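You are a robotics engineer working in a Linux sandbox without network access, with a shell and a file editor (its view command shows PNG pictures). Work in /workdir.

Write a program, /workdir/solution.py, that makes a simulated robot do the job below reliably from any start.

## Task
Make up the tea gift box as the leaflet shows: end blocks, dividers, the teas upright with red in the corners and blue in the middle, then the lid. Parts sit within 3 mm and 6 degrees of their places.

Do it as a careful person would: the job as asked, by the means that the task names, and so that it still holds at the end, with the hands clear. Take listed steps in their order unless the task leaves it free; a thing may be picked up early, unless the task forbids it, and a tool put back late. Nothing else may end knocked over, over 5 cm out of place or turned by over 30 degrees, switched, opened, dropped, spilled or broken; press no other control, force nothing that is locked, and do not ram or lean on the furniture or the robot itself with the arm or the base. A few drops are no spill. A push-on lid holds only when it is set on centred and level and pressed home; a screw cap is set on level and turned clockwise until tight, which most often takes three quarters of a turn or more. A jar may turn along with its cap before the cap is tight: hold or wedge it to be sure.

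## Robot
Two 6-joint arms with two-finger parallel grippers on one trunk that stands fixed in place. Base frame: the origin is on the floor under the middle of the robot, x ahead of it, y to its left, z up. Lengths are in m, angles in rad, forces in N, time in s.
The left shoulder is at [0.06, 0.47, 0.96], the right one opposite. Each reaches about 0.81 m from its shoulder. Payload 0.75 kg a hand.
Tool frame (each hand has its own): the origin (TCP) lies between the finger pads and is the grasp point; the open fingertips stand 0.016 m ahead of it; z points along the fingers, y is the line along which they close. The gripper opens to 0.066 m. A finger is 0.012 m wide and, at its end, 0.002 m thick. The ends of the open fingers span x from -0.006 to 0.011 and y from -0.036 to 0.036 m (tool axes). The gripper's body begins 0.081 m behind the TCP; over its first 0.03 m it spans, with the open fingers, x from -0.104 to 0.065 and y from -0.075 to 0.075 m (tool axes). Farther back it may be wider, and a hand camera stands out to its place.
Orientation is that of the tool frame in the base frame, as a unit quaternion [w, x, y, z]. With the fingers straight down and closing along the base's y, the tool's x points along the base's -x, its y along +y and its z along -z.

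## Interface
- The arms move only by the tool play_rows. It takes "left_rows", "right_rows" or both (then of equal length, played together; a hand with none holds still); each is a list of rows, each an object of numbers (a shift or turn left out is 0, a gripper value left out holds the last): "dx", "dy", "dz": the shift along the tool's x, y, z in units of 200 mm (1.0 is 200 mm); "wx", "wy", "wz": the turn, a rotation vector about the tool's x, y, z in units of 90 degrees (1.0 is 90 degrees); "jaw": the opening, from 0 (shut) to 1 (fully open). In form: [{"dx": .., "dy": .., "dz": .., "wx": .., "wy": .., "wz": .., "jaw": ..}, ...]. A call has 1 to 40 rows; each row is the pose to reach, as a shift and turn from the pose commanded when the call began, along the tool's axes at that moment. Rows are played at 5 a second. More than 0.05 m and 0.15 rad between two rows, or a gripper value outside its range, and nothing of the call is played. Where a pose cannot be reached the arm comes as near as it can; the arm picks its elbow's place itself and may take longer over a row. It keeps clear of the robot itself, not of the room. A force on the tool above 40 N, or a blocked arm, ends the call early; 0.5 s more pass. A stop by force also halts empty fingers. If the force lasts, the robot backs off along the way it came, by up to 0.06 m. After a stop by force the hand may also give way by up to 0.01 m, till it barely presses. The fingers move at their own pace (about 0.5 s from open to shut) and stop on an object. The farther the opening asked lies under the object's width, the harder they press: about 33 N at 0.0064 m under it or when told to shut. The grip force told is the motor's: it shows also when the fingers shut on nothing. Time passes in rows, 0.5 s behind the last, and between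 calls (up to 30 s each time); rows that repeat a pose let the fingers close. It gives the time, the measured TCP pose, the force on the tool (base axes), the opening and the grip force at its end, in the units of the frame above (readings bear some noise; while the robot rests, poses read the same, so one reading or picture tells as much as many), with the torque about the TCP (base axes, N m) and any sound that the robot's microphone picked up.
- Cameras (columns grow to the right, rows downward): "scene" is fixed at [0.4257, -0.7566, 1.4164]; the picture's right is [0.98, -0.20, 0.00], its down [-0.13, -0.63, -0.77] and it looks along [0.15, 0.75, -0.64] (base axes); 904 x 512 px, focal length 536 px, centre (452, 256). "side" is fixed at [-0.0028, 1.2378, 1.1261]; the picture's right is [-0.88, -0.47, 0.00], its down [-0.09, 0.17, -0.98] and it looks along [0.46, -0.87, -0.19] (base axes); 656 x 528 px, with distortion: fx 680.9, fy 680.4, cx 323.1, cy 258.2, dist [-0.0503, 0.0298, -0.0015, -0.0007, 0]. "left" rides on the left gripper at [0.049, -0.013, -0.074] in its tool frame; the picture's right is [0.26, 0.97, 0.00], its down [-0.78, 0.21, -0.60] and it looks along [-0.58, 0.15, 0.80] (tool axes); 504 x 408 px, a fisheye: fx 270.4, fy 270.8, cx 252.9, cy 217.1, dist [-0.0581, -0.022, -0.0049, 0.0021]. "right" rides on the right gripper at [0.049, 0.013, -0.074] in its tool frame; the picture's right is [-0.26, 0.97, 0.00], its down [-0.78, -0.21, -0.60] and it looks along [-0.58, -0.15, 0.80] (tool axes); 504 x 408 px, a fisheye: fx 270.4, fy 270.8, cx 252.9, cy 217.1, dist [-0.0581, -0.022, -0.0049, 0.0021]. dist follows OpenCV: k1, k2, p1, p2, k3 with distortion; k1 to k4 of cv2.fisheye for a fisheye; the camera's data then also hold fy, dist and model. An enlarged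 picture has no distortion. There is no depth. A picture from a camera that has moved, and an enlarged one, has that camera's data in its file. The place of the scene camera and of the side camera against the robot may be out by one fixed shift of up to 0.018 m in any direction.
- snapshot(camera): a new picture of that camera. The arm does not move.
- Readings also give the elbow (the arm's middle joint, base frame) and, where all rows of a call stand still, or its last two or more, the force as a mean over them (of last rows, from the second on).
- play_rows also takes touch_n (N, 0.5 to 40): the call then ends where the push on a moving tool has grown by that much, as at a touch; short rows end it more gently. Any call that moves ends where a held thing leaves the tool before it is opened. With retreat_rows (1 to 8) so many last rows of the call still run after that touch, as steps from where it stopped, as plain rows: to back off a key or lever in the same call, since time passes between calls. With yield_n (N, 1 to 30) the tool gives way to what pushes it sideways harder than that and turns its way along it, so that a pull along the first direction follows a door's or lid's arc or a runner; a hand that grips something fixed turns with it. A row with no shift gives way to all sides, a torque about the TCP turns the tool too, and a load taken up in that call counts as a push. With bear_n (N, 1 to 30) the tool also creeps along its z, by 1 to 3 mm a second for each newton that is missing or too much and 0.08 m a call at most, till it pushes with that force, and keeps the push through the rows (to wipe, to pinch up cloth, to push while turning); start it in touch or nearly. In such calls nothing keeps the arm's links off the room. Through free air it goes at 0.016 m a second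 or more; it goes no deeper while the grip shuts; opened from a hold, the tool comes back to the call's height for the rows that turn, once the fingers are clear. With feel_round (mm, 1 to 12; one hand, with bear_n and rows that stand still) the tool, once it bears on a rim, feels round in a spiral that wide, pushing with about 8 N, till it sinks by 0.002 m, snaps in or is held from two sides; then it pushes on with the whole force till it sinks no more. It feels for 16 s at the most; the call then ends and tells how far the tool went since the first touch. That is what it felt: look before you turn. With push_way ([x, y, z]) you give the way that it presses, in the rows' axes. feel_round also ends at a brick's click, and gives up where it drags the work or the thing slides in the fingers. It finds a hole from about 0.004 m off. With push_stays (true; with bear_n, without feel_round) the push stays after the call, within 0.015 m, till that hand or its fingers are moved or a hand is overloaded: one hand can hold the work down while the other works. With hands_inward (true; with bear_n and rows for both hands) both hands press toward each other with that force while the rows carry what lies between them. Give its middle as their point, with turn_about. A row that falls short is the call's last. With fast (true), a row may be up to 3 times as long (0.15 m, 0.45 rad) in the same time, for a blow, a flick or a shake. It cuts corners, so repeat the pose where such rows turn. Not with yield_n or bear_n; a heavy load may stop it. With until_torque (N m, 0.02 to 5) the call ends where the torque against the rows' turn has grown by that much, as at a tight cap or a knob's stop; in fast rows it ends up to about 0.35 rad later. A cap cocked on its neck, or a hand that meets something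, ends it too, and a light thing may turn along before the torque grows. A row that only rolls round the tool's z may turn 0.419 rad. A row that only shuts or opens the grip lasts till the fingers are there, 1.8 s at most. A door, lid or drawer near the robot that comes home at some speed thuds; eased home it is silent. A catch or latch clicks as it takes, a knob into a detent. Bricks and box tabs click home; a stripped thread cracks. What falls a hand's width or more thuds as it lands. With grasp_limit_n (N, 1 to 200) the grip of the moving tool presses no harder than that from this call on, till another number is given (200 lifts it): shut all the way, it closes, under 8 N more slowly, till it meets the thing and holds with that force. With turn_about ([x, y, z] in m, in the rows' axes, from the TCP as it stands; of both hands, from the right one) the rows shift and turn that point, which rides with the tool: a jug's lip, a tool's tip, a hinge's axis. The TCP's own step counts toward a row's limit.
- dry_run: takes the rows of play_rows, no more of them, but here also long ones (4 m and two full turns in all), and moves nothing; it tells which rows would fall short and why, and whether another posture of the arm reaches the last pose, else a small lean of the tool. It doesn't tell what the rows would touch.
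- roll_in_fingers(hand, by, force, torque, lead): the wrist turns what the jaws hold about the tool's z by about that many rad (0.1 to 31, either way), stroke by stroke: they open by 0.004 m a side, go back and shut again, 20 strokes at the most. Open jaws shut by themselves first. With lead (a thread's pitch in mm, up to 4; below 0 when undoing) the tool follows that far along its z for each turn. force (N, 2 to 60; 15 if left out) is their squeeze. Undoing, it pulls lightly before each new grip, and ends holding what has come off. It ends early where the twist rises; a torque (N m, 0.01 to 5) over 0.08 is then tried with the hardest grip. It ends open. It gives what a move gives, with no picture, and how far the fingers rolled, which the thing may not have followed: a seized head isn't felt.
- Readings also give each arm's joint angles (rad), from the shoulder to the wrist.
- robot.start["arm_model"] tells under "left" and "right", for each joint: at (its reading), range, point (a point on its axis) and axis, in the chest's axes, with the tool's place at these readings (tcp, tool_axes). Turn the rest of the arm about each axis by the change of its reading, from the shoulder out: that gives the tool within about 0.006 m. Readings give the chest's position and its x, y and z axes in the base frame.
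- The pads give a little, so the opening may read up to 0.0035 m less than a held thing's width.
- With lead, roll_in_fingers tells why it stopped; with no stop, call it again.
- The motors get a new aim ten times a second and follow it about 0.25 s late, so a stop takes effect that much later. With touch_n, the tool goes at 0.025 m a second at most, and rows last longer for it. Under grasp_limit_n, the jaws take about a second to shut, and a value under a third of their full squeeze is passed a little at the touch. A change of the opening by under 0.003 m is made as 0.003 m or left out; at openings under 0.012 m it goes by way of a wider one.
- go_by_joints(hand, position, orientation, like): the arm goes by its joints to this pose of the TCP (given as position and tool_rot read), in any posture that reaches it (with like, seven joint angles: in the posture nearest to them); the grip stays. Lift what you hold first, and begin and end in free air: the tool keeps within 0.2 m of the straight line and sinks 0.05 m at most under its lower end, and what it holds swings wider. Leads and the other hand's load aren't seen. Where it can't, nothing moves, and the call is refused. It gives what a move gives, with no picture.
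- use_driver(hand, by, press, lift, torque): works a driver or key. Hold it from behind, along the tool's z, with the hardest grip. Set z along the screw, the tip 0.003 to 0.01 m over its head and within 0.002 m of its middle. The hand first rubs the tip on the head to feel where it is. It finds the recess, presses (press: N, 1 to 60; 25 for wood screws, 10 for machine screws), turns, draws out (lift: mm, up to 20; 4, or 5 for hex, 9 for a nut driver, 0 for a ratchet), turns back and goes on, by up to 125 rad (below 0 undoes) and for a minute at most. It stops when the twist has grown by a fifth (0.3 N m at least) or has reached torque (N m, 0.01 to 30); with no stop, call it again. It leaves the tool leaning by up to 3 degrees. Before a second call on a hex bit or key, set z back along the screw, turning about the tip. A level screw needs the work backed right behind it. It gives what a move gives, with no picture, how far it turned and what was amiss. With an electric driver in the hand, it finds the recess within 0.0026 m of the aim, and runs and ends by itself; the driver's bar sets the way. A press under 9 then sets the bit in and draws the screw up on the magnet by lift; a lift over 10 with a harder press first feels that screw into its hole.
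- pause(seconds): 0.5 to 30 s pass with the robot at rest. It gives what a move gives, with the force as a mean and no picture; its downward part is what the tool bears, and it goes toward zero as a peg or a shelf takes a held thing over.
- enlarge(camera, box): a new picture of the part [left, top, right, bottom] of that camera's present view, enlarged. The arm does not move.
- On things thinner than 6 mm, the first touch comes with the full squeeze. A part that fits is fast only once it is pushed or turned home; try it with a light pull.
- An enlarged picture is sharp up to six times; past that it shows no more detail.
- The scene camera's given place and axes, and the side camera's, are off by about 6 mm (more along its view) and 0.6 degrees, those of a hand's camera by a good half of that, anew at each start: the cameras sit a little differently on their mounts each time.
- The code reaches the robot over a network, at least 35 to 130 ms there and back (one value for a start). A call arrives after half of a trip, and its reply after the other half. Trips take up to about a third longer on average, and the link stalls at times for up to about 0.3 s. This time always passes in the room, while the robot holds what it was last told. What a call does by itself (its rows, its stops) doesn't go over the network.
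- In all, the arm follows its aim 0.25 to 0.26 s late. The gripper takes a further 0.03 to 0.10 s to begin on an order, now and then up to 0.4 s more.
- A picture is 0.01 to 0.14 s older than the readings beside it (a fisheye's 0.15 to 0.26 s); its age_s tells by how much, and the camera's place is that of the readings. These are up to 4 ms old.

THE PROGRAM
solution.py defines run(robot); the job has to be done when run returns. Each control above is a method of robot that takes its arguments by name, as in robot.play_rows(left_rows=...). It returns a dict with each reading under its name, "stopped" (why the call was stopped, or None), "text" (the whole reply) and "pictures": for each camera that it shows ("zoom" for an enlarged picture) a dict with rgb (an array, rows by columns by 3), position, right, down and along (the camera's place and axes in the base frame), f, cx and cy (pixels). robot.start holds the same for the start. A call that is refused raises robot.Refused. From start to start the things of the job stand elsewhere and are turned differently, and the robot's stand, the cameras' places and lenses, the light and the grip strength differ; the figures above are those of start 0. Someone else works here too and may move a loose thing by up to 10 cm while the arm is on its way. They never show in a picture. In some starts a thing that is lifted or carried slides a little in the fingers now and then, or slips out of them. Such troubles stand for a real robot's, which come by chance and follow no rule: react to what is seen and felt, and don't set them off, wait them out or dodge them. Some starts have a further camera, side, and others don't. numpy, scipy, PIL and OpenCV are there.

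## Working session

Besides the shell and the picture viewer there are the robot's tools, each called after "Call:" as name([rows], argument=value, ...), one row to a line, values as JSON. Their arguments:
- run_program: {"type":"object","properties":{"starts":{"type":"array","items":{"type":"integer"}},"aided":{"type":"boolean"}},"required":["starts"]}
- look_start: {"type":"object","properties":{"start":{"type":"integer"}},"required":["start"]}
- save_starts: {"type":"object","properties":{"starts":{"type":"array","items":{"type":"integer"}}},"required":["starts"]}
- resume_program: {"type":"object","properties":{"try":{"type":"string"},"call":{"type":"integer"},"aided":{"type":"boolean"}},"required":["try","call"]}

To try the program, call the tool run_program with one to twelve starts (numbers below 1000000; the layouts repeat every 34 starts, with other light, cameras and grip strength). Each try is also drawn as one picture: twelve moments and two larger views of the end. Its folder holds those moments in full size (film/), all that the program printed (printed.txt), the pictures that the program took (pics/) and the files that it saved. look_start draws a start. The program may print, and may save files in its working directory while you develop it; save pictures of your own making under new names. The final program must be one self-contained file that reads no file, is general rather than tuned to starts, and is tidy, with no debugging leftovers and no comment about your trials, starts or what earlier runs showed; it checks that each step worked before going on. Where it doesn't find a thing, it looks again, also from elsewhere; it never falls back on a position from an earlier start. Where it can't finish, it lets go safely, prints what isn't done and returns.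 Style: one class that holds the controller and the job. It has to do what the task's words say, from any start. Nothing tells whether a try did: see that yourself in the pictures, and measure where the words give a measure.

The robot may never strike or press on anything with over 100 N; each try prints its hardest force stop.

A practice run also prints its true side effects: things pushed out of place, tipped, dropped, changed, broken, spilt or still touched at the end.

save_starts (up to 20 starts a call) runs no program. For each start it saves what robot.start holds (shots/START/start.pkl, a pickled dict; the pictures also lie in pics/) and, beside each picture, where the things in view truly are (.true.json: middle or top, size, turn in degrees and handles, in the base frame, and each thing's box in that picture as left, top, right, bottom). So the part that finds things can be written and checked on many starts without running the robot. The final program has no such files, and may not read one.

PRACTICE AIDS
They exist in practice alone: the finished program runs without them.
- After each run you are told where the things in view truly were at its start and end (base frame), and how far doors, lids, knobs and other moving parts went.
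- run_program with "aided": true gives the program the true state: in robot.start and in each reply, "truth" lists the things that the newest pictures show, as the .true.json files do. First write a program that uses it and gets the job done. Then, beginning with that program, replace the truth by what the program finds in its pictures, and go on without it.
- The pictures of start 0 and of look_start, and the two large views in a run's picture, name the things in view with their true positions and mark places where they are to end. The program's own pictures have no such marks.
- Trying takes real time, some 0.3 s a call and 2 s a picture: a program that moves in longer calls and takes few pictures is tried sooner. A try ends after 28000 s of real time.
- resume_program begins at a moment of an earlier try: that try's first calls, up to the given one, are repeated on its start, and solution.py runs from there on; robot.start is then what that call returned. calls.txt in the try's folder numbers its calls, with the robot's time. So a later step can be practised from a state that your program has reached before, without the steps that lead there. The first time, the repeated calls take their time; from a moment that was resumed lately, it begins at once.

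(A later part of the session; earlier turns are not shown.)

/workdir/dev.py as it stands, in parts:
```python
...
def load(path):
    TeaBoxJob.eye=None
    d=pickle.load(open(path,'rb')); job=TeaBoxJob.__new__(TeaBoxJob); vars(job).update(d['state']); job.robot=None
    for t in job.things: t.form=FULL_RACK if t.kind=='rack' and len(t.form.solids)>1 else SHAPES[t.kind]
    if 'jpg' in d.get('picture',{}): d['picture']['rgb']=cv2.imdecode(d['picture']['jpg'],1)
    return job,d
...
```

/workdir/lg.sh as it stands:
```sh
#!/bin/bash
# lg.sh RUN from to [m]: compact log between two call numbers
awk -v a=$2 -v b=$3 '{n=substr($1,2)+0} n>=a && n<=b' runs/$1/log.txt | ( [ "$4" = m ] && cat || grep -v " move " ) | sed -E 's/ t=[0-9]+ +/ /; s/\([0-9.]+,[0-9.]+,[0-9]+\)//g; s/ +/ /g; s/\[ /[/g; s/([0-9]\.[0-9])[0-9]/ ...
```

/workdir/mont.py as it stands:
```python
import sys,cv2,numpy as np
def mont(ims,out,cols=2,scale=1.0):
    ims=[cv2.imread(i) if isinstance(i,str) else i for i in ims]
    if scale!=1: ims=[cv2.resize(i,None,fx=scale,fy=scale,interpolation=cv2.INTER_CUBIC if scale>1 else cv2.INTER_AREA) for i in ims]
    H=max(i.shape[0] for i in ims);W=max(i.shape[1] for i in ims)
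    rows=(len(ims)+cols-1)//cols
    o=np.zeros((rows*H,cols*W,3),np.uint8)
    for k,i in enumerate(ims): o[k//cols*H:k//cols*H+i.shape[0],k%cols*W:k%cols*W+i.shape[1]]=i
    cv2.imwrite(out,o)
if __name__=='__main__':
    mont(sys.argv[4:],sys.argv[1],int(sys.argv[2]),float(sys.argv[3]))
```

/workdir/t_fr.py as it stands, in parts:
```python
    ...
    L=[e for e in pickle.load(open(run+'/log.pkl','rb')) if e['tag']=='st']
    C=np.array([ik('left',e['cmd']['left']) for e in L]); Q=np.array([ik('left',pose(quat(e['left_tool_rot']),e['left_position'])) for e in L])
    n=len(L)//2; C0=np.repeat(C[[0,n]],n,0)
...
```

```bash
cd /workdir && ./lg.sh 026_start60 469 512; cat t_a.py; sed -n 1,45p runs/026_start60/log.txt | grep -v move | cut -c1-250
```

```text
#469 eye E: box blo blo lon lon cro cro yel yel yel 
#469 look l box** blo blo lon lon cro cro yel yel yel 
#469 VIEW blo [-0.9 0.1 0.5 -0.1 -0.2 -0.2] | blo [0.8 -0.5 0.9 0.1 -0. 0. ] | lon [1.4 -0.7 0.5 0.4 0.2 0.2] | lon [1.5 -0.5 0.5 0.5 0.2 0.2] | cro [0.1 1.1 1. -0.2 0. -0.8] | cro [0.4 1.8 0.8 -0.1 -
#469 DONE yellow [0.8 0.8 0.3 -0.5 -0.0 -0. ]
#469 STEP 9
#469 MOVE yellow left place 6 cost 5.3 tilt 35 [0.6 0.1 ]
#471 look l yel 
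#473 look l yel!NO** 
#474 look l yel 
#476 jaws l 0 -> 39.8 8.3
#478 look l yel | H [2.8 -0.2 0.6 -0.1 -1.4 0.2] S [232.1 101.5 76.4 0.0 1.3 -0.6]
#481 eye E: box yel | H [2.7 -0.2 0.8 -0.0 -1.2 0.1] S [-0.8 -5.1 77.2 -0.5 -0.5 -0.0]
#481 look l box yel blo cro | H [2.6 -0.2 0.9 -0.1 -1.3 0.2] S [-2.3 -2.9 76.7 -0.3 -0.9 0.2]
#484 eye E: box yel | H [2.6 -0.2 1.0 -0.1 -1.2 0.2] S [1.6 -0.9 69.3 -0.0 0.1 -0.1]
#484 look l yel box blo cro | H [2.5 -0.1 1.0 -0.1 -1.2 0.2] S [1.1 -0.4 68.6 0.1 0.1 -0.1]
#488 eye E: box yel | H [2.6 -0.1 1.4 -0.2 -0.1 0.6] S [3.3 -0.8 51.8 -0.4 -1.1 0.5]
#488 look l yel box blo cro** | H [2.4 -0.1 1.4 -0.1 -0.9 0.0] S [2.9 -0.5 51.3 0.0 -0.5 0.2 ]
#488 GATE yellow 60 ok calls 7
#491 eye E: box yel | H [2.4 -0.1 1.5 -0.1 -0.9 0.0] S [1.0 -1.3 49.5 -0.2 -0.2 0.3 ]
#491 look l yel box blo cro** | H [2.3 -0.1 1.5 -0.1 -1.0 0.0] S [0.8 -0.7 49.4 -0.1 -0.2 0.2]
#495 eye E: box yel | H [2.1 -0.1 1.5 -0.1 -0.1 0.0] S [1.1 0.3 30.9 0.0 -0.9 -0.0]
#495 look l yel box blo cro | H [2.6 -0.1 1.3 -0.1 -0.5 0.4] S [1.6 -0.1 30.7 -0.2 -0.7 0.2]
#495 GATE yellow 40 ok calls 7
#498 eye E: box yel | H [2.3 -0.1 1.4 -0.1 -0.4 0.4] S [-0.8 -0.0 19.1 0.0 -0.0 -0.1]
#498 look l yel box blo cro** | H [2.2 -0.0 1.5 -0.1 -1.3 0.2] S [-1.1 0.2 19.2 0.2 0.8 -0.3]
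#501 eye E: box yel | H [1.9 -0.0 1.5 -0.1 -0.9 0.1] S [1. 1.3 8.8 -0.0 -0.4 -0.0]
#501 look l yel box blo cro?** lon | H [1.7 -0.1 1.4 -0.1 0.9 0.2 ] S [2.0 1.1 9.0 -0.2 -2.3 0.1]
#501 SINK yellow 13 ok
#502 jaws l 48 -> 47.9 0.0
#506 eye E: box blo blo lon lon cro cro yel yel yel yel 
#506 look l box blo blo** lon lon cro cro yel yel yel yel 
#506 VIEW blo [-0.6 0.1 0.6 -0.1 -0.1 -0.2] | blo [0.7 -0.8 1.1 -0. -0.2 0. ] | lon [1.1 -0.5 0.6 0.4 0.2 0.2] | lon [1.2 0.2 0.5 0.4 0.2 0. ] | cro [0.3 0.7 1.2 -0.1 0. -0.6] | cro [0.2 1.5 0.9 -0. -
#506 DONE yellow [1.7 1.1 0.5 -0.1 0.1 -0. ]
#506 STEP 10
#506 NOTE survey left 1 ['yellow']
#509 look l box** blo** lon lon cro cro blo yel yel red yel red blu red 
#509 NOTE survey left 4 ['yellow']
from dev import *
run=sys.argv[1]; ims=[]; S=float(os.environ.get('S',0.7))
for n in sys.argv[2:]:
    job,d=load(f'runs/{run}/st/look{int(n):04d}.pkl')
    held=[job.move.thing] if job.move else []
    if d['arm']=='scene':
        arm=job.eye; view=view_of(d['picture'],arm.gains)
        job.follow(arm,view,[job.box]+[t for t in job.filled if t]+held,0,job.things)
    else:
        arm=[a for a in job.arms if a.name==d['arm']][0]; view=job.enter(arm,d['picture'])
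        job.follow(arm,view,held+[job.box]+[t for t in job.filled if t],3)
    im=bgr(d['picture']); raw=im.copy(); im=wire(job,arm,view,im)
    if d['arm']=='scene' and not os.environ.get('FULL'): raw,im=raw[:504,170:734].copy(),im[:504,170:734]
    cv2.putText(raw,n,(5,20),0,.7,(0,0,255),2)
    o=np.vstack([raw[:504],im[:504]]) if not os.environ.get('ONE') else im[:504]
    ims.append(cv2.resize(o,None,fx=S,fy=S,interpolation=cv2.INTER_AREA))
h=max(i.shape[0] for i in ims)
cv2.imwrite('v/a.png',np.hstack([np.pad(i,((0,h-i.shape[0]),(0,0),(0,0))) for i in ims]))
#2 t=2 STEP 0
#2 t=2 SURVEY left 4 
#12 t=18    look l box(0.96,1.0,17) 
#12 t=18    look l blo(0.99,0.9,12) 
#12 t=18    look l  
#12 t=18    look l lid(0.94,0.8,18) box(0.97,1.0,16) blo?(0.98,0.4,1) 
#12 t=18    look l box(0.95,1.0,17) blo(0.97,0.8,12) 
#12 t=18    look l blo(0.99,0.9,12) yel(0.99,1.0,8) yel(0.99,1.0,8) blu(0.91,0.7,11) red(1.00,1.7,3) 
#12 t=18    look l lid(1.00,0.9,14) yel(1.00,1.0,6) 
#12 t=18    look l rac(0.86,1.0,20) lid(0.94,0.8,18) box(0.97,1.0,16) blo?(0.98,0.4,1) yel?(1.00,0.3,2)** 
#12 t=18    look l box(0.95,1.0,17) blo(0.97,0.8,12) red(0.99,1.6,11) yel(1.00,1.0,8) yel(0.99,1.0,8) yel(1.00,1.0,8) red(0.97,1.6,9) blu(0.99,0.7,11) red(1.00,1.6,5) 
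#12 t=18    look l blo(0.94,0.8,7) blo(0.99,0.9,12) yel(0.99,1.0,8) yel(0.99,1.0,8) blu(0.91,0.7,11) red(1.00,1.7,3) 
#12 t=18    look l lid(1.00,0.9,14) yel(1.00,1.0,6) 
#12 t=18    look l rac(0.85,1.0,20) lid(0.94,0.8,18) box(0.97,1.0,16) yel?(1.00,0.3,2)** 
#12 t=18 SURVEY right 5 
#23 t=57    look r box(0.96,1.0,18) blo(0.97,0.9,9) blo(0.98,0.9,9) red(0.99,1.6,8) lid(0.98,0.8,10) rac(0.96,1.0,21) blu(0.95,1.1,8) yel(1.00,0.8,8) yel(1.00,1.0,8) 
#23 t=57    look r box(0.98,1.0,10) blo(0.99,0.9,5) blo(0.95,0.9,9) red(0.92,1.7,5) yel(1.00,1.0,8) lid(0.97,0.8,2) red(0.99,1.7,11) blu(0.99,1.0,8) yel(1.00,0.9,8) yel(1.00,1.0,8) 
#23 t=57    look r blo(0.99,0.9,6) blo(0.99,0.9,8) blu(0.93,0.8,11) yel(1.00,0.9,8) yel(1.00,0.9,8) 
#23 t=57    look r red(0.95,1.7,11) blu(1.00,0.6,6) 
#23 t=57    look r blo(1.00,0.8,1) blo(1.00,0.9,2) yel(1.00,1.0,8) red(0.96,1.6,11) red(1.00,1.7,11) yel(1.00,0.9,1) 
#25 t=62    look l rac(0.86,1.0,20) lid(0.98,0.7,20) 
#25 t=62 SIDE rack [0.38 0.43] 87 evidence -6.6
#28 t=70    look r blo(0.98,1.0,9) blo(0.98,1.0,9) blu(0.88,1.0,8) yel(1.00,1.0,6) 
#28 t=70 SIDE block [ 0.54 -0.05] 77 evidence 4.0
#30 t=72    look r blo(0.99,1.0,9) blo(0.98,1.0,9) blu(0.88,1.0,8) yel(0.99,1.0,6) 
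#30 t=72 SIDE block [ 0.54 -0.05] 77 evidence 3.5
#31 t=72    eye E: 
#31 t=72    look s lid(0.98,0.8,4) rac?(1.00,1.0,1) red(0.95,1.7,6) 
#32 t=72    eye E: 
```

```bash
cd /workdir && cat dev.py && S=0.6 python t_a.py 026_start60 471 473 474
```

```text
import os
os.environ['OMP_NUM_THREADS']='1'; os.environ['OPENBLAS_NUM_THREADS']='1'
import pickle,sys,time,json,glob,copy
_src=''.join(open(f).read() for f in sorted(glob.glob('/workdir/src/*.py')))
open('/workdir/core.py','w').write(_src)
exec(compile(_src,'/workdir/core.py','exec'))
cv2.setNumThreads(1)
from mont import mont
np.set_printoptions(precision=2,suppress=True,linewidth=200)
U6=np.array([MM]*3+[DEG]*3)
def kind_of(i,t):
    n=t['name']
    return {'tea gift box':'box','grooved end block':'block','long divider':'long','cross divider':'cross','tea tube':'yellow'}.get(n) or ('blue' if i==11 else 'red')
def true_things(truth): return [(kind_of(i,t),flat(*t['centre'][:2],(t['yaw']+180*('block' in t['name']))*DEG,t['foot_top_z'][0]-.74)) for i,t in enumerate(truth)]
def draw(im,m,col=None,txt=None):
    for p,b in zip(m.samples.pixel,m.borne): cv2.circle(im,(int(p[0]*16),int(p[1]*16)),13,col or ((255,0,255) if b>.5 else (0,0,255)),-1,cv2.LINE_AA,4)
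    if txt: p=m.samples.pixel.mean(0); cv2.putText(im,txt,(int(p[0])-25,int(p[1])),0,.42,(0,0,0),3); cv2.putText(im,txt,(int(p[0])-25,int(p[1])),0,.42,(255,255,0),1)
def load(path):
    TeaBoxJob.eye=None
    d=pickle.load(open(path,'rb')); job=TeaBoxJob.__new__(TeaBoxJob); vars(job).update(d['state']); job.robot=None
    for t in job.things: t.form=FULL_RACK if t.kind=='rack' and len(t.form.solids)>1 else SHAPES[t.kind]
    if 'jpg' in d.get('picture',{}): d['picture']['rgb']=cv2.imdecode(d['picture']['jpg'],1)
    return job,d
def bgr(p): return np.ascontiguousarray(p['rgb'][...,::-1])
def wire(job,arm,view,im,col=(0,255,255)):
    back=inv(job.camera(arm))
    for t in job.things:
        if t.lost: continue
        s=visible_edges(view,(t.form,back@job.where(t)),job.scene(arm,[t]))
        for p in s.pixel: cv2.circle(im,(int(p[0]*16),int(p[1]*16)),10,col,-1,cv2.LINE_AA,4)
    return im
```

View /workdir/v/a.png

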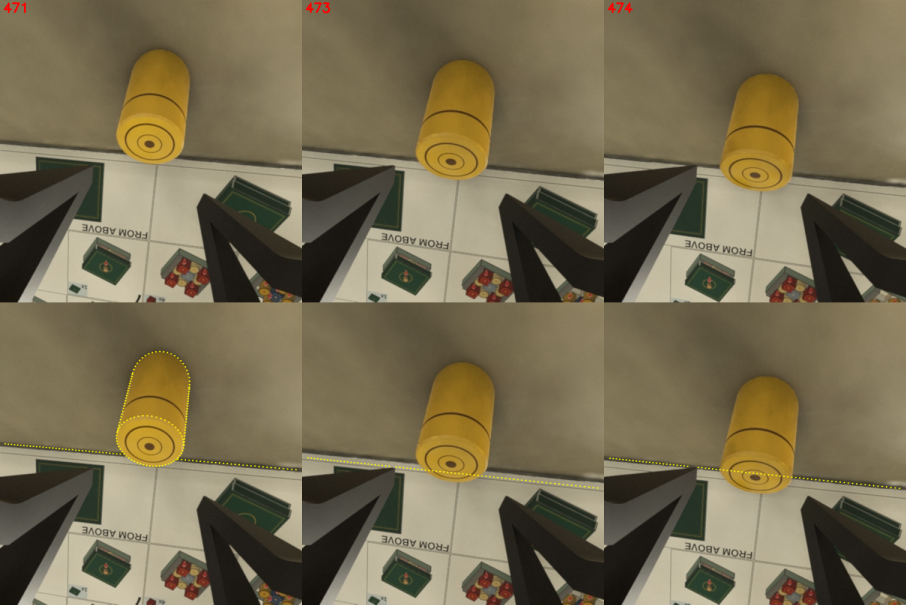

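```bash
cd /workdir && python - <<'E'
from dev import *
L=pickle.load(open('runs/026_start60/log.pkl','rb'))['log']
for e in L[469:476]:
    print(e['n'],e['name'],e.get('time'),e.get('left_position'),e.get('stopped'), e['text'][:150].replace('\n',' | '))
for n in (471,473,474):
    d=pickle.load(open(f'runs/026_start60/st/look{n:04d}.pkl','rb')); p=d['picture']; print({k:v for k,v in p.items() if k not in('jpg','rgb')})
E
```

```text
470 play_rows 588.8 [0.6373, 0.1076, 0.8341] None time: 588.8 | left_position: [0.6373, 0.1076, 0.8341] | left_tool_rot: [0.284, 0.199, 0.937, -0.037] | left_ft_force: [-16.6, 11.3, 2.7] | left_torque: [0.12,
471 enlarge None None None 1.11 times; it has an f, cx and cy of its own
472 go_by_joints 589.8 [0.6352, 0.1045, 0.8132] None time: 589.8 | left_position: [0.6352, 0.1045, 0.8132] | left_tool_rot: [0.29, 0.198, 0.936, -0.039] | left_ft_force: [1.4, -0.2, 5.2] | left_torque: [0.16, 0.
473 enlarge None None None 1.11 times; it has an f, cx and cy of its own
474 enlarge None None None 1.11 times; it has an f, cx and cy of its own
475 go_by_joints 591.1 [0.6338, 0.1047, 0.7938] None time: 591.1 | left_position: [0.6338, 0.1047, 0.7938] | left_tool_rot: [0.289, 0.2, 0.935, -0.039] | left_ft_force: [3.4, -1.6, 4.0] | left_torque: [0.16, 0.3
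476 play_rows 593.4 [0.6337, 0.1051, 0.792] None time: 593.4 | left_position: [0.6337, 0.1051, 0.792] | left_tool_rot: [0.289, 0.199, 0.936, -0.039] | left_ft_force: [-0.4, 1.0, 4.8] | left_mean force: [-1.1
{'position': array([0.56, 0.13, 0.87]), 'right': array([ 0.19,  0.98, -0.1 ]), 'down': array([0.36, 0.03, 0.93]), 'along': array([ 0.91, -0.21, -0.35]), 'f': 299.2, 'cx': 246.1, 'cy': 360.6, 'age_s': 0.258}
{'position': array([0.55, 0.12, 0.85]), 'right': array([ 0.19,  0.98, -0.1 ]), 'down': array([0.35, 0.03, 0.94]), 'along': array([ 0.92, -0.21, -0.34]), 'f': 299.2, 'cx': 246.1, 'cy': 360.6, 'age_s': 0.26}
{'position': array([0.55, 0.12, 0.85]), 'right': array([ 0.19,  0.98, -0.1 ]), 'down': array([0.35, 0.03, 0.94]), 'along': array([ 0.92, -0.21, -0.34]), 'f': 299.2, 'cx': 246.1, 'cy': 360.6, 'age_s': 0.248}
```

```bash
cd /workdir && cat > t_settle.py <<'E'
import numpy as np, cv2, time, math
from scipy.spatial.transform import Rotation
def run(robot):
    s=robot.start
    p=np.array(s['right_position']); q=s['right_tool_rot']
    p[2]=0.9; p[0]=0.42
    r=robot.go_by_joints(hand='right',position=p.tolist(),orientation=q)
    def pic():
        z=robot.enlarge(camera='right',box=[110,30,400,300])['pictures']['zoom']
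        return z
    def sh(a,b):
        f=lambda z: cv2.cvtColor(z['rgb'],cv2.COLOR_RGB2GRAY).astype(np.float32)[20:230,100:420]
        (x,y),_=cv2.phaseCorrelate(f(a),f(b),cv2.createHanningWindow((320,210),cv2.CV_32F)); return round(math.hypot(x,y),1)
    for k,(d,wait,rows) in enumerate([(0.02,0,0),(-0.02,0.1,0),(0.02,0.2,0),(-0.02,0.3,0),(0.02,0,1),(-0.02,0.2,1)]):
        t0=r['time']
        if rows: r=robot.play_rows(right_rows=[{'dy':-d/0.4},{'dy':-d/0.2}])
        else:
            p[1]+=d; r=robot.go_by_joints(hand='right',position=p.tolist(),orientation=q)
        w=time.time(); time.sleep(wait); w=time.time()-w
        z=[pic() for _ in range(3)]
        t=r['time']; r2=robot.pause(seconds=0.5); last=pic()
        print('rows' if rows else 'joints',wait,f'real {w:.2f} took {t-t0:.1f}',[sh(a,last) for a in z],[a['age_s'] for a in z],np.round((np.array(r2['right_position'])-r['right_position'])*1e3,1), 'after',round(r2['time']-t,1)); r=r2
E
cp solution.py old/solution_026.py && cp t_settle.py solution.py
```

```text
(no output)
```

Call:
run_program(starts=[60,68], aided=true)

```text
start 60: the program ran to its end; ended at 16 s after 37 calls; force stops 0; side effects: none; picture: runs/027_start60/film.png
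truly, at the start (base frame, m): tea gift box middle [0.386, 0.159, 0.76], turned 63.0 degrees; grooved end block middle [0.534, -0.049, 0.768], turned -103.0 degrees; grooved end block middle [0.531, -0.279, 0.768], turned 117.0 degrees; long divider middle [0.321, 0.424, 0.768], turned -93.0 degrees; cross divider middle [0.353, 0.422, 0.768], turned -93.0 degrees; long divider middle [0.384, 0.42, 0.768], turned -93.0 degrees; cross divider middle [0.416, 0.419, 0.768], turned -93.0 degrees; little tea carton middle [0.353, -0.019, 0.766], turned 62.0 degrees; tea tube middle [0.402, -0.198, 0.766], turned -107.0 degrees; little tea carton middle [0.621, -0.408, 0.766], turned 25.0 degrees; tea tube middle [0.33, -0.099, 0.766], turned -106.0 degrees; little tea carton middle [0.562, -0.167, 0.766], turned -79.0 degrees; tea tube middle [0.637, 0.101, 0.766], turned -169.0 degrees; little tea carton middle [0.331, -0.168, 0.766], turned -163.0 degrees; tea tube middle [0.561, 0.034, 0.766], turned -7.0 degrees; little tea carton middle [0.447, -0.419, 0.766], turned 74.0 degrees
truly, at the end (base frame, m): tea gift box middle [0.386, 0.159, 0.76], turned 63.0 degrees; grooved end block middle [0.534, -0.049, 0.768], turned -103.0 degrees; grooved end block middle [0.531, -0.279, 0.768], turned 117.0 degrees; long divider middle [0.321, 0.424, 0.768], turned -93.0 degrees; cross divider middle [0.353, 0.422, 0.768], turned -93.0 degrees; long divider middle [0.384, 0.42, 0.768], turned -93.0 degrees; cross divider middle [0.416, 0.419, 0.768], turned -93.0 degrees; little tea carton middle [0.353, -0.019, 0.766], turned 62.0 degrees; tea tube middle [0.402, -0.198, 0.766], turned -107.0 degrees; little tea carton middle [0.621, -0.408, 0.766], turned 25.0 degrees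; tea tube middle [0.33, -0.099, 0.766], turned -106.0 degrees; little tea carton middle [0.562, -0.167, 0.766], turned -79.0 degrees; tea tube middle [0.637, 0.101, 0.766], turned -169.0 degrees; little tea carton middle [0.331, -0.168, 0.766], turned -163.0 degrees; tea tube middle [0.561, 0.034, 0.766], turned -7.0 degrees; little tea carton middle [0.447, -0.419, 0.766], turned 74.0 degrees
joints 0 real 0.00 took 0.9 [2.8, 0.8, 0.3] [0.218, 0.211, 0.214] [ 0.1  0.1 -0.2] after 1.3
joints 0.1 real 0.10 took 1.0 [0.7, 0.0, 0.0] [0.216, 0.209, 0.222] [-0.2 -0.2 -0.1] after 1.4
joints 0.2 real 0.20 took 1.0 [0.3, 0.2, 0.2] [0.208, 0.201, 0.204] [0.1 0.2 0. ] after 1.5
joints 0.3 real 0.30 took 1.1 [0.0, 0.0, 0.0] [0.218, 0.201, 0.224] [-0.2 -0.2 -0.1] after 1.6
rows 0 real 0.00 took 1.0 [6.0, 2.1, 1.4] [0.218, 0.197, 0.224] [-0.3 -0.3 -0.1] after 1.3
rows 0.2 real 0.20 took 1.1 [0.3, 0.2, 0.2] [0.202, 0.195, 0.198] [0.1 0.2 0.1] after 1.4

start 68: the program ran to its end; ended at 15 s after 37 calls; force stops 0; side effects: none; picture: runs/027_start68/film.png
truly, at the start (base frame, m): tea gift box middle [0.53, 0.131, 0.76], turned -30.0 degrees; grooved end block middle [0.699, 0.091, 0.768], turned 22.0 degrees; grooved end block middle [0.699, -0.129, 0.768], turned -76.0 degrees; long divider middle [0.407, 0.381, 0.768], turned -99.0 degrees; cross divider middle [0.438, 0.376, 0.768], turned -99.0 degrees; long divider middle [0.47, 0.371, 0.768], turned -99.0 degrees; cross divider middle [0.502, 0.366, 0.768], turned -99.0 degrees; little tea carton middle [0.416, -0.375, 0.766], turned -68.0 degrees; tea tube middle [0.593, -0.057, 0.766], turned 158.0 degrees; little tea carton middle [0.705, -0.269, 0.766], turned 84.0 degrees; tea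 tube middle [0.491, -0.064, 0.766], turned -93.0 degrees; little tea carton middle [0.612, -0.373, 0.766], turned -101.0 degrees; tea tube middle [0.575, -0.281, 0.766], turned 64.0 degrees; little tea carton middle [0.426, -0.125, 0.766], turned 89.0 degrees; tea tube middle [0.431, -0.284, 0.766], turned 129.0 degrees; little tea carton middle [0.582, -0.138, 0.766], turned -157.0 degrees
truly, at the end (base frame, m): tea gift box middle [0.53, 0.131, 0.76], turned -30.0 degrees; grooved end block middle [0.699, 0.091, 0.768], turned 22.0 degrees; grooved end block middle [0.699, -0.129, 0.768], turned -76.0 degrees; long divider middle [0.407, 0.381, 0.768], turned -99.0 degrees; cross divider middle [0.438, 0.376, 0.768], turned -99.0 degrees; long divider middle [0.47, 0.371, 0.768], turned -99.0 degrees; cross divider middle [0.502, 0.366, 0.768], turned -99.0 degrees; little tea carton middle [0.416, -0.375, 0.766], turned -68.0 degrees; tea tube middle [0.593, -0.057, 0.766], turned 158.0 degrees; little tea carton middle [0.705, -0.269, 0.766], turned 84.0 degrees; tea tube middle [0.491, -0.064, 0.766], turned -93.0 degrees; little tea carton middle [0.612, -0.373, 0.766], turned -101.0 degrees; tea tube middle [0.575, -0.281, 0.766], turned 64.0 degrees; little tea carton middle [0.426, -0.125, 0.766], turned 89.0 degrees; tea tube middle [0.431, -0.284, 0.766], turned 129.0 degrees; little tea carton middle [0.582, -0.138, 0.766], turned -157.0 degrees
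joints 0 real 0.00 took 0.9 [6.4, 2.3, 1.7] [0.193, 0.162, 0.189] [ 0.8  0.5 -0.1] after 1.2
joints 0.1 real 0.10 took 0.9 [0.8, 0.4, 0.1] [0.175, 0.178, 0.171] [-0.2 -0.2  0. ] after 1.4
joints 0.2 real 0.20 took 0.9 [0.3, 0.3, 0.2] [0.177, 0.193, 0.163] [0.4 0.3 0.2] after 1.6
joints 0.3 real 0.30 took 0.9 [0.1, 0.0, 0.1] [0.172, 0.165, 0.168] [-0.2 -0.2  0.1] after 1.5
rows 0 real 0.00 took 1.0 [3.4, 1.2, 0.3] [0.191, 0.184, 0.164] [-0.1 -0.1  0. ] after 1.2
rows 0.2 real 0.20 took 1.0 [0.6, 0.3, 0.3] [0.186, 0.189, 0.172] [0.2 0.2 0.1] after 1.5
```

```bash
cd /workdir && cp old/solution_026.py solution.py
```

```text
(no output)
```

```bash
cd /workdir && grep -v " move " runs/026_start61/log.txt | sed -n '28,62p' | cut -c1-200; grep -v " move " runs/026_start61/log.txt | awk '{n=substr($1,2)+0} n>=325 && n<=368' | cut -c1-220
```

```text
#38 t=86    look l box(0.91,1.0,17) blo(0.90,0.7,12) blo?(0.88,0.2,6)** yel(0.98,0.8,8) red(1.00,1.1,8) yel(0.97,0.9,4) 
#38 t=86    look l lid(0.77,0.7,22)** box(0.98,1.0,18) 
#38 t=86    look l lid?(0.78,0.3,15)** box(0.99,1.0,17) yel(0.96,0.8,5) yel(1.00,0.9,1) 
#38 t=86 SURVEY right 5 
#49 t=104    look r blo(0.97,1.0,8) blo(0.97,1.0,8) box(0.98,0.9,17) red(0.96,1.5,8) yel(1.00,1.0,4) yel(0.99,1.0,4) yel(1.00,0.7,8) lid(0.97,0.9,11) yel(1.00,0.9,8) 
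#49 t=104    look r blo(0.97,0.9,8) blo(0.97,0.9,6) box(0.97,0.9,11) blu(1.00,1.4,6) red(1.00,1.6,5) yel(1.00,1.0,8) red(0.99,1.6,11) red(1.00,1.7,11) yel(1.00,1.0,8) lid(1.00,0.7,3) yel(1.00,1.0,2) y
#49 t=104    look r blo(0.95,1.0,9) blo(0.94,1.0,7) box(0.97,1.0,13) yel(1.00,1.0,4) 
#49 t=104    look r  
#49 t=104    look r red(1.00,1.7,6) red(0.98,1.6,9) blo(0.99,0.9,1) blo?(1.00,0.8,1) red(1.00,1.7,8) blu(0.96,1.0,11) yel(1.00,0.8,8) 
#51 t=111    look l rac!NO(0.51,1.0,20)** box(0.98,0.9,17) lid(0.88,0.7,2) yel(0.96,0.9,4) blo(0.87,0.9,6)* 
#53 t=114    look l rac!NO(0.53,1.0,21)** box(1.00,1.0,6) yel(0.95,0.9,8) yel(0.99,1.0,8) blo(0.88,0.9,4) 
#55 t=119    look l rac!NO(0.47,1.0,22)** box(0.97,1.0,10) lid?(0.63,0.4,10)** yel(0.94,0.9,7) 
#55 t=119 SETBACK it is not seen which way round the rack stands
#55 t=119 STEP 0
#55 t=119 SURVEY left 4 
#64 t=131    look l box(0.97,0.9,16) lid?(0.46,0.5,5)** blo(0.86,0.8,10) blo(0.90,0.8,11) yel(0.98,0.7,8) yel(0.94,0.8,8) yel(0.99,0.9,8) red(0.98,1.3,7) blu(0.99,0.9,7) 
#64 t=131    look l box(0.92,1.0,17) lid?(0.56,0.5,5)** blo(0.87,0.7,11) blo(0.91,0.8,8) yel(0.99,0.9,8) 
#64 t=131    look l lid?(0.68,0.7,22)** box(0.94,1.0,12) 
#64 t=131    look l lid!NO(0.49,0.2,21)** box(0.99,1.0,6) yel(0.82,0.7,8)** 
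#64 t=131 SURVEY right 5 
#75 t=150    look r box(0.98,0.9,17) blo(0.97,0.9,8) blo(0.97,0.9,8) blu(1.00,1.3,3) red(0.98,1.5,11) yel(1.00,1.0,7) yel(1.00,1.0,8) lid(0.98,0.9,15) yel(1.00,0.7,8) yel(1.00,0.9,7) 
#75 t=150    look r blo(0.97,0.9,8) blo(0.97,1.0,6) box(0.98,0.9,14) blu(0.93,1.4,6) red(1.00,1.6,7) yel(1.00,1.0,8) red(1.00,1.6,11) red(0.97,1.6,11) yel(1.00,1.0,8) red(0.99,1.7,11) lid(0.99,0.9,7) 
#75 t=150    look r blo(0.98,0.9,6) blo(0.95,0.9,7) box(0.95,0.9,7) yel(1.00,1.0,4) red(1.00,1.6,4) red(1.00,1.6,5) yel(1.00,1.0,6) 
#75 t=150    look r red(1.00,1.5,5) 
#75 t=150    look r red(1.00,1.6,5) red(1.00,1.6,11) red(1.00,1.7,8) blu(0.99,0.8,8) yel(1.00,0.8,6) 
#75 t=150 SURVEY left 4 
#84 t=166    look l box(0.99,0.9,15) blo(0.88,0.6,10) blo(0.85,0.5,11) yel(0.98,0.6,8) yel(0.90,0.7,8) yel(0.97,0.9,8) red(0.98,1.2,6) blu(0.99,0.9,4) 
#84 t=166    look l box(0.91,1.0,17) blo(0.87,0.8,11) blo(0.86,0.7,11) yel(0.99,0.9,8) 
#84 t=166    look l lid(0.82,0.8,22)** box(0.96,1.0,15) 
#84 t=166    look l lid!NO(0.61,0.3,18)** box(1.00,1.0,9) yel(0.95,0.8,8) yel(0.95,0.9,4) 
#86 t=172    look l rac?(0.60,1.0,19)** box(0.99,1.0,17) lid(0.82,0.7,4)** 
#88 t=175    look l rac!NO(0.53,1.0,21)** box(0.99,1.0,8) yel(0.80,0.7,8)** blo(0.92,0.8,2) blo(0.86,0.9,2) 
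#90 t=179    look l rac!NO(0.58,1.0,21)** box(0.96,0.9,6) lid?(0.67,0.4,18)** yel(0.88,0.9,4) 
#90 t=179 SETBACK it is not seen which way round the rack stands
#90 t=179 STEP 0
#325 t=508    jaws l 16 -> 15.8 0.1
#330 t=511    eye E: box(0.99,1.0,11) blo(0.99,0.8,5) blo(0.99,1.0,8) lon(0.92,1.0,6) 
#330 t=511    look l box(0.90,1.0,11) blo(0.95,0.0,5) blo(0.96,0.7,11) lon(0.79,1.0,6) 
#330 t=511 VIEW blo [-0.5  0.6  1.  -0.1  0.1  0. ] | blo [-0.8 -0.3  0.4  0.   0.  -0.3] | lon [ 1.3 -0.1 -1.   0.6 -1.5  1.4]
#330 t=511 DONE long [ 1.35 -0.09 -0.99  0.56 -1.45  1.38]
#330 t=511 STEP 3
#330 t=511 MOVE long left place 3 cost 1.3 tilt 21 [0.33 0.3 ]
#332 t=521    look l lon(0.58,1.0,5)** rac(0.71,1.0,2)** cro(0.92,1.0,4) cro(0.62,1.0,4)** 
#334 t=522    look l lon!NO(0.57,1.0,5)** rac(0.84,1.0,2) cro(0.96,1.0,3) cro(0.66,1.0,1)** 
#335 t=522    look l lon!NO(0.55,1.0,5)** rac(0.85,1.0,2) cro(0.94,1.0,3) cro?(0.72,1.0,1)* 
#335 t=522 SETBACK the long is not seen where it should be
#335 t=522 STEP 3
#335 t=522 MOVE long left place 3 cost 1.3 tilt 21 [0.33 0.3 ]
#338 t=528    look l lon(0.64,1.0,5)** rac(0.65,1.0,2)** cro(0.90,1.0,4) cro(0.64,1.0,3)** 
#340 t=529    look l lon?(0.55,1.0,5)** rac(0.84,1.0,2) cro(0.91,1.0,3) cro(0.70,1.0,1) 
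#341 t=529    look l lon?(0.56,1.0,5)** rac(0.86,1.0,2) cro(0.96,1.0,3) cro(0.69,1.0,1)* 
#341 t=529 SETBACK the long is not seen where it should be
#341 t=529 STEP 3
#341 t=529 MOVE long left place 3 cost 1.7 tilt 21 [0.33 0.3 ]
#344 t=535    look l lon(0.61,1.0,5)** rac(0.71,1.0,2)** cro(0.90,1.0,4) cro!NO(0.53,1.0,4)** 
#346 t=536    look l lon!NO(0.46,1.0,6)** rac(0.92,1.0,2) cro(0.95,1.0,3) cro?(0.57,1.0,1) 
#347 t=536    look l lon!NO(0.46,1.0,5)** rac(0.97,1.0,2) cro(0.93,1.0,3) cro?(0.58,1.0,1) 
#347 t=536 SETBACK the long is not seen where it should be
#347 t=536 STEP 3
#347 t=536 MOVE long left place 3 cost 1.8 tilt 21 [0.33 0.29]
#350 t=542    look l lon(0.67,1.0,4)** rac(0.75,1.0,2) cro(0.90,1.0,4) cro!NO(0.55,1.0,3)** 
#352 t=543    look l lon!NO(0.53,1.0,5)** rac(0.96,1.0,2) cro(0.94,1.0,3) cro?(0.58,1.0,1) 
#353 t=543    look l lon!NO(0.51,1.0,5)** rac(1.00,1.0,2) cro(0.94,1.0,3) cro?(0.59,1.0,1) 
#353 t=543 SETBACK the long is not seen where it should be
#353 t=543 STEP 3
#353 t=543 MOVE long left place 3 cost 1.4 tilt 14 [0.33 0.29]
#357 t=558    look l lon(0.59,1.0,5)** rac(0.95,1.0,3) cro(0.79,1.0,4) cro(0.87,1.0,3) 
#359 t=559    look l lon!NO(0.23,1.0,4)** rac(0.87,1.0,2) cro(0.74,1.0,3) cro(0.82,1.0,2) 
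#360 t=559    look l lon!NO(0.47,1.0,5)** rac(0.91,1.0,2) cro(0.73,1.0,4) cro(0.92,1.0,2) 
#360 t=559 SETBACK the long is not seen where it should be
#360 t=559 STEP 3
#360 t=559 MOVE long left place 3 cost 2.8 tilt 14 [0.33 0.3 ]
#363 t=565    look l lon(0.65,1.0,4)** rac(0.98,1.0,3) cro(0.75,1.0,4)* cro(0.88,1.0,3) 
#365 t=566    look l lon!NO(0.54,1.0,5)** rac(0.92,1.0,1) cro(0.76,1.0,3) cro(0.94,1.0,2) 
#366 t=566    look l lon(0.64,1.0,5)** rac(0.94,1.0,2) cro(0.76,1.0,3) 
#368 t=568    jaws l 0 -> 1.8 33.8
```

```bash
cd /workdir && S=0.6 python t_a.py 026_start61 51 53 332 334
```

```text
(no output)
```

View /workdir/v/a.png

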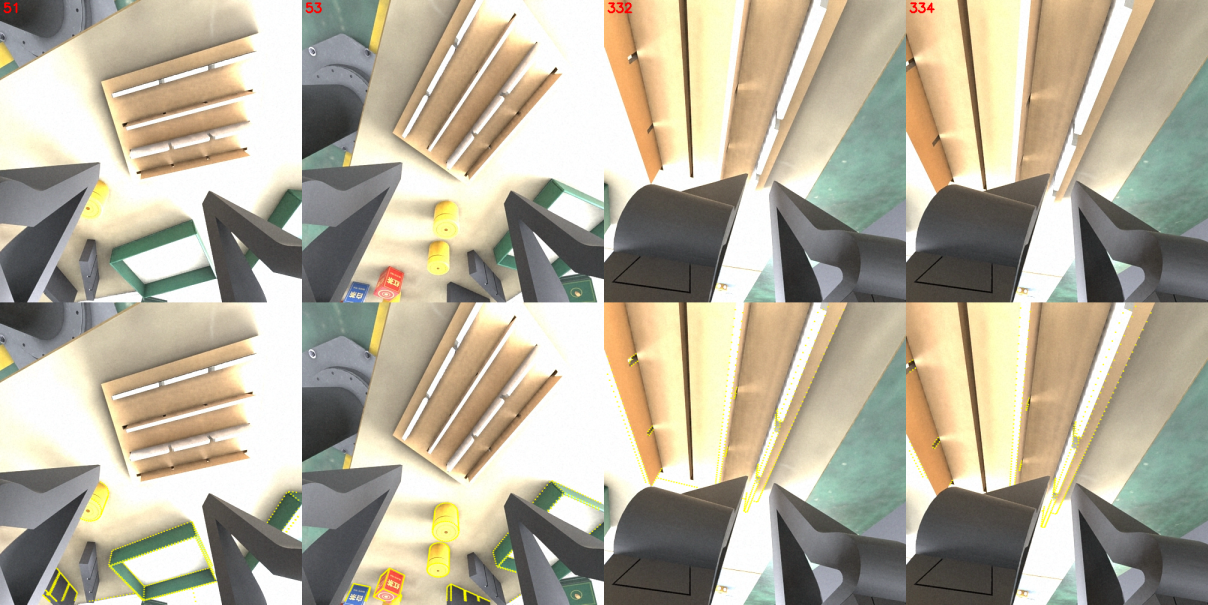

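```bash
cd /workdir && ONE=1 S=0.6 python t_a.py 026_start61 57 59 61 63 && cp v/a.png v/b.png; W=240 ./lg.sh 026_start62 719 772 m
```

```text
#719 eye E: box?** blo blo? lon lon cro? yel yel yel yel blu red red red red 
#719 look r box blo blo lon lon? cro cro yel yel yel yel blu red red red red 
#719 VIEW blo [0.3 0.5 0.9 -0.4 -0.1 0. ] | blo [-0.2 -0.1 1.4 0.2 -0. -0.2] | lon [0.4 -0.4 0.7 0.4 0.1 -0.3] | lon [0.3 -0.2 0.9 0.7 0.1 -0.3] | cro [-1.3 -0.8 1.1 -0.7 -0.5 0.1] | cro [-0.7 -0.5 1.1 -0.2 -0.6 -0.2] | yel [-0.9 0.7 0.8 -0
#719 DONE red [-1.0 -1.9 1.1 -0.3 0.2 -0.5]
#719 STEP 15
#719 MOVE lid left place 15 cost 1.9 tilt 21 [0.5 0.3]
#720 move r 17 L0.2 miss [-0.6 -1.3 1.4] F [9.1, -5.6, 1.6] 
#721 move l 17 L0.2 miss [-4.0 -1.8 -1.6] F [-12.2, 13.9, 0.5] 
#723 eye E: box blo blo lon lon cro? yel yel yel yel blu red red red red 
#723 look l box** blo blo lon lon cro cro? yel yel yel yel blu red red red red 
#724 move l 2 L0.3 miss [-0.2 0.4 -0.1] F [1.8, -2.1, 4.8] 
#726 eye E: box blo? blo?** lon lon cro? yel yel yel yel blu red red red red 
#726 look l box? blo blo lon lon? cro cro? yel yel yel yel blu red red red red 
#727 move l 20 L0.2 miss [-0.7 2.1 0.0] F [1.3, 0.4, 3.5] 
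#728 look l lid 
#729 move l 1 L0.7 miss [0.8 0.0 0.1] F [2.3, -0.9, 4.8] 
#730 look l lid 
#731 move l 1 L0.6 miss [0.3 0.6 0.0] F [1.6, -1.2, 4.3] 
#732 jaws l 0 -> 22.8 22.0
#733 move l 4 L0.3 miss [0.1 -1.7 -1.6] F [1.8, -0.8, -8.4] 
#734 look l lid | H [0.2 -0.0 1. -0.0 -0.3 -0.1] S [-289.0 223.4 51.7 -0.4 -0.2 122.3 ]
#735 move l 20 L0.2 miss [-3.1 1.4 -5.7] F [-11.9, 13.2, 0.0] 
#736 move l 1 L0.3 miss [-1.9 0.5 -1.9 ] F [-9.4, 9.9, 1.4] 
#738 eye E: box lid | H [0.2 0. 0.9 -0.0 -0.3 -0.1] S [-0.7 -1.7 41.4 -0.0 0.5 -0.0]
#738 look l lid | H [0.1 -0.0 1.0 -0.1 -0.4 -0.1] S [-0.7 -1.8 41.4 -0.1 0.5 -0.0]
#739 move l 1 L0.3 miss [0.5 1.1 -2.3] F [0.9, -3.8, -8.6] 
#740 move l 1 L0.6 miss [1.1 0.6 -0.7] F [1.7, -2.0, 3.3] 
#741 move l 1 L0.3 miss [-0.9 0.4 -1.1] F [1.2, -2.5, -7.6] 
#742 move l 1 L0.6 miss [-0.3 -0.2 -0.3] F [1.1, -1.9, 3.2] 
#743 move l 1 L0.3 miss [-2.9 -0.7 -1.4] F [-15.4, 15.2, -0.3] 
#744 move l 1 L0.6 miss [2.4 0.4 2.8] F [-0.4, -0.6, 6.0] 
#745 move l 1 L0.3 miss [-2.4 2.7 -5.4] F [6.4, -9.2, -7.8] 
#746 move l 1 L0.6 miss [-0.3 -0.3 -0.8] F [1.1, -2.4, 3.7] 
#747 move l 24 L0 miss [3.7 0.5 2.9] F [15.9, -19.2, -5.0] 
#749 eye E: box lid | H [0.0 -0.0 1.0 -0.1 0.9 -0.7] S [-0.6 0.0 10.1 0.3 -1.6 0.2]
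#749 look l lid | H [0.1 0.0 1.2 -0.8 0.2 -0.6] S [-1.1 -0.4 10.4 -0.3 -1.1 0.0]
#749 GATE lid BLOCKED
#749 SETBACK the lid does not go in
#750 STEP 15
#750 NOTE again 1
#751 move l 2 L0.3 miss [0.4 0.2 1. ] F [2.5, -1.7, -8.3] 
#752 move l 3 L0.2 miss [0.3 -0.1 -1.9] F [-12.7, 16.8, -2.2] 
#753 move l 1 L0.3 miss [0.7 -0.2 0.4] F [0.4, 0.2, 2.7] 
#755 eye E: box lid | H [0.1 0. 1.2 -0.8 0.3 -0.6] S [3.3 2.2 45.6 0.1 -0.2 0.0]
#755 look l lid | H [0.2 0.0 1.2 -0.9 0.2 -0.6] S [3.2 2.1 45.6 0.0 -0.2 -0. ]
#756 move l 1 L0.6 miss [-0.2 -0.1 0.2] F [2.8, -1.5, 3.1] 
#757 move l 1 L0.3 miss [-2.0 -0.9 -0.7] F [-14.0, 15.7, -1.7] 
#758 move l 1 L0.6 miss [2.6 0.1 3.3] F [3.4, -2.7, 6.7] 
#759 move l 1 L0.3 miss [-0.4 -0.4 -0.7] F [1.4, -2.2, -9.3] 
#760 move l 1 L0.6 miss [0.0 0.4 -0.9] F [-0.5, 0.6, 2.4] 
#761 move l 24 L0 miss [2.2 0.2 0.8 ] F [16.6, -19.5, -6.6] 
#763 eye E: box lid | H [0.2 0.0 1.2 -1.0 -0.9 -1.4] S [-1.3 0.1 8.1 -0.6 1.0 0.2]
#763 look l lid | H [0.2 0.0 1.2 -1.4 -1.5 -1.3] S [-1.6 -0.1 8.1 -0.9 1.2 0.1 ]
#764 move l 4 L0 miss [1.6 -1.4 4.3] F [5.1, -6.1, 10.2] 
#766 eye E: box lid | H [-0.1 0.0 1.2 -1.4 -1.4 -1.4] S [1.7 0.8 -0.3 0.2 -0.5 -0.1]
#766 look l lid | H [0.3 0.0 1.3 -1.3 -1.9 -1.5] S [1.4 0.8 -0.3 0.2 -0.2 -0.1]
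#766 SINK lid 23 ok
#766 GATE lid ok
#767 jaws l 35 -> 35.0 0.0
#768 move l 2 L0.3 miss [-0.5 -1.6 1.2] F [0.6, -1.2, -8.4] 
#769 move l 5 L0.2 miss [-0.4 0.5 0.5] F [9.6, -11.9, -4.1] 
#771 eye E: box lid 
#771 look l lid 
#771 VIEW blo [0.4 0.5 0.9 -0.4 -0. 0. ] | blo [-1.6 0.2 0.9 0.2 0.9 -0.2] | lon [0.2 -0.4 0.6 0.4 0. -0.3] | lon [0.3 -0.2 0.9 0.7 0.1 -0.3] | cro [-1.2 -0.8 1. -0.7 -0.6 0. ] | cro [-0.7 -0.4 1.1 -0.2 -0.7 -0.2] | yel [-1. 0.9 0.5 -0.4 -0
#771 DONE lid [0.7 0.5 -0.0 -0.0 0.1 0.0]
#772 move l 17 L0.2 miss [-0.6 -0.7 -1.1] F [10.2, 5.2, 1.3] 
```

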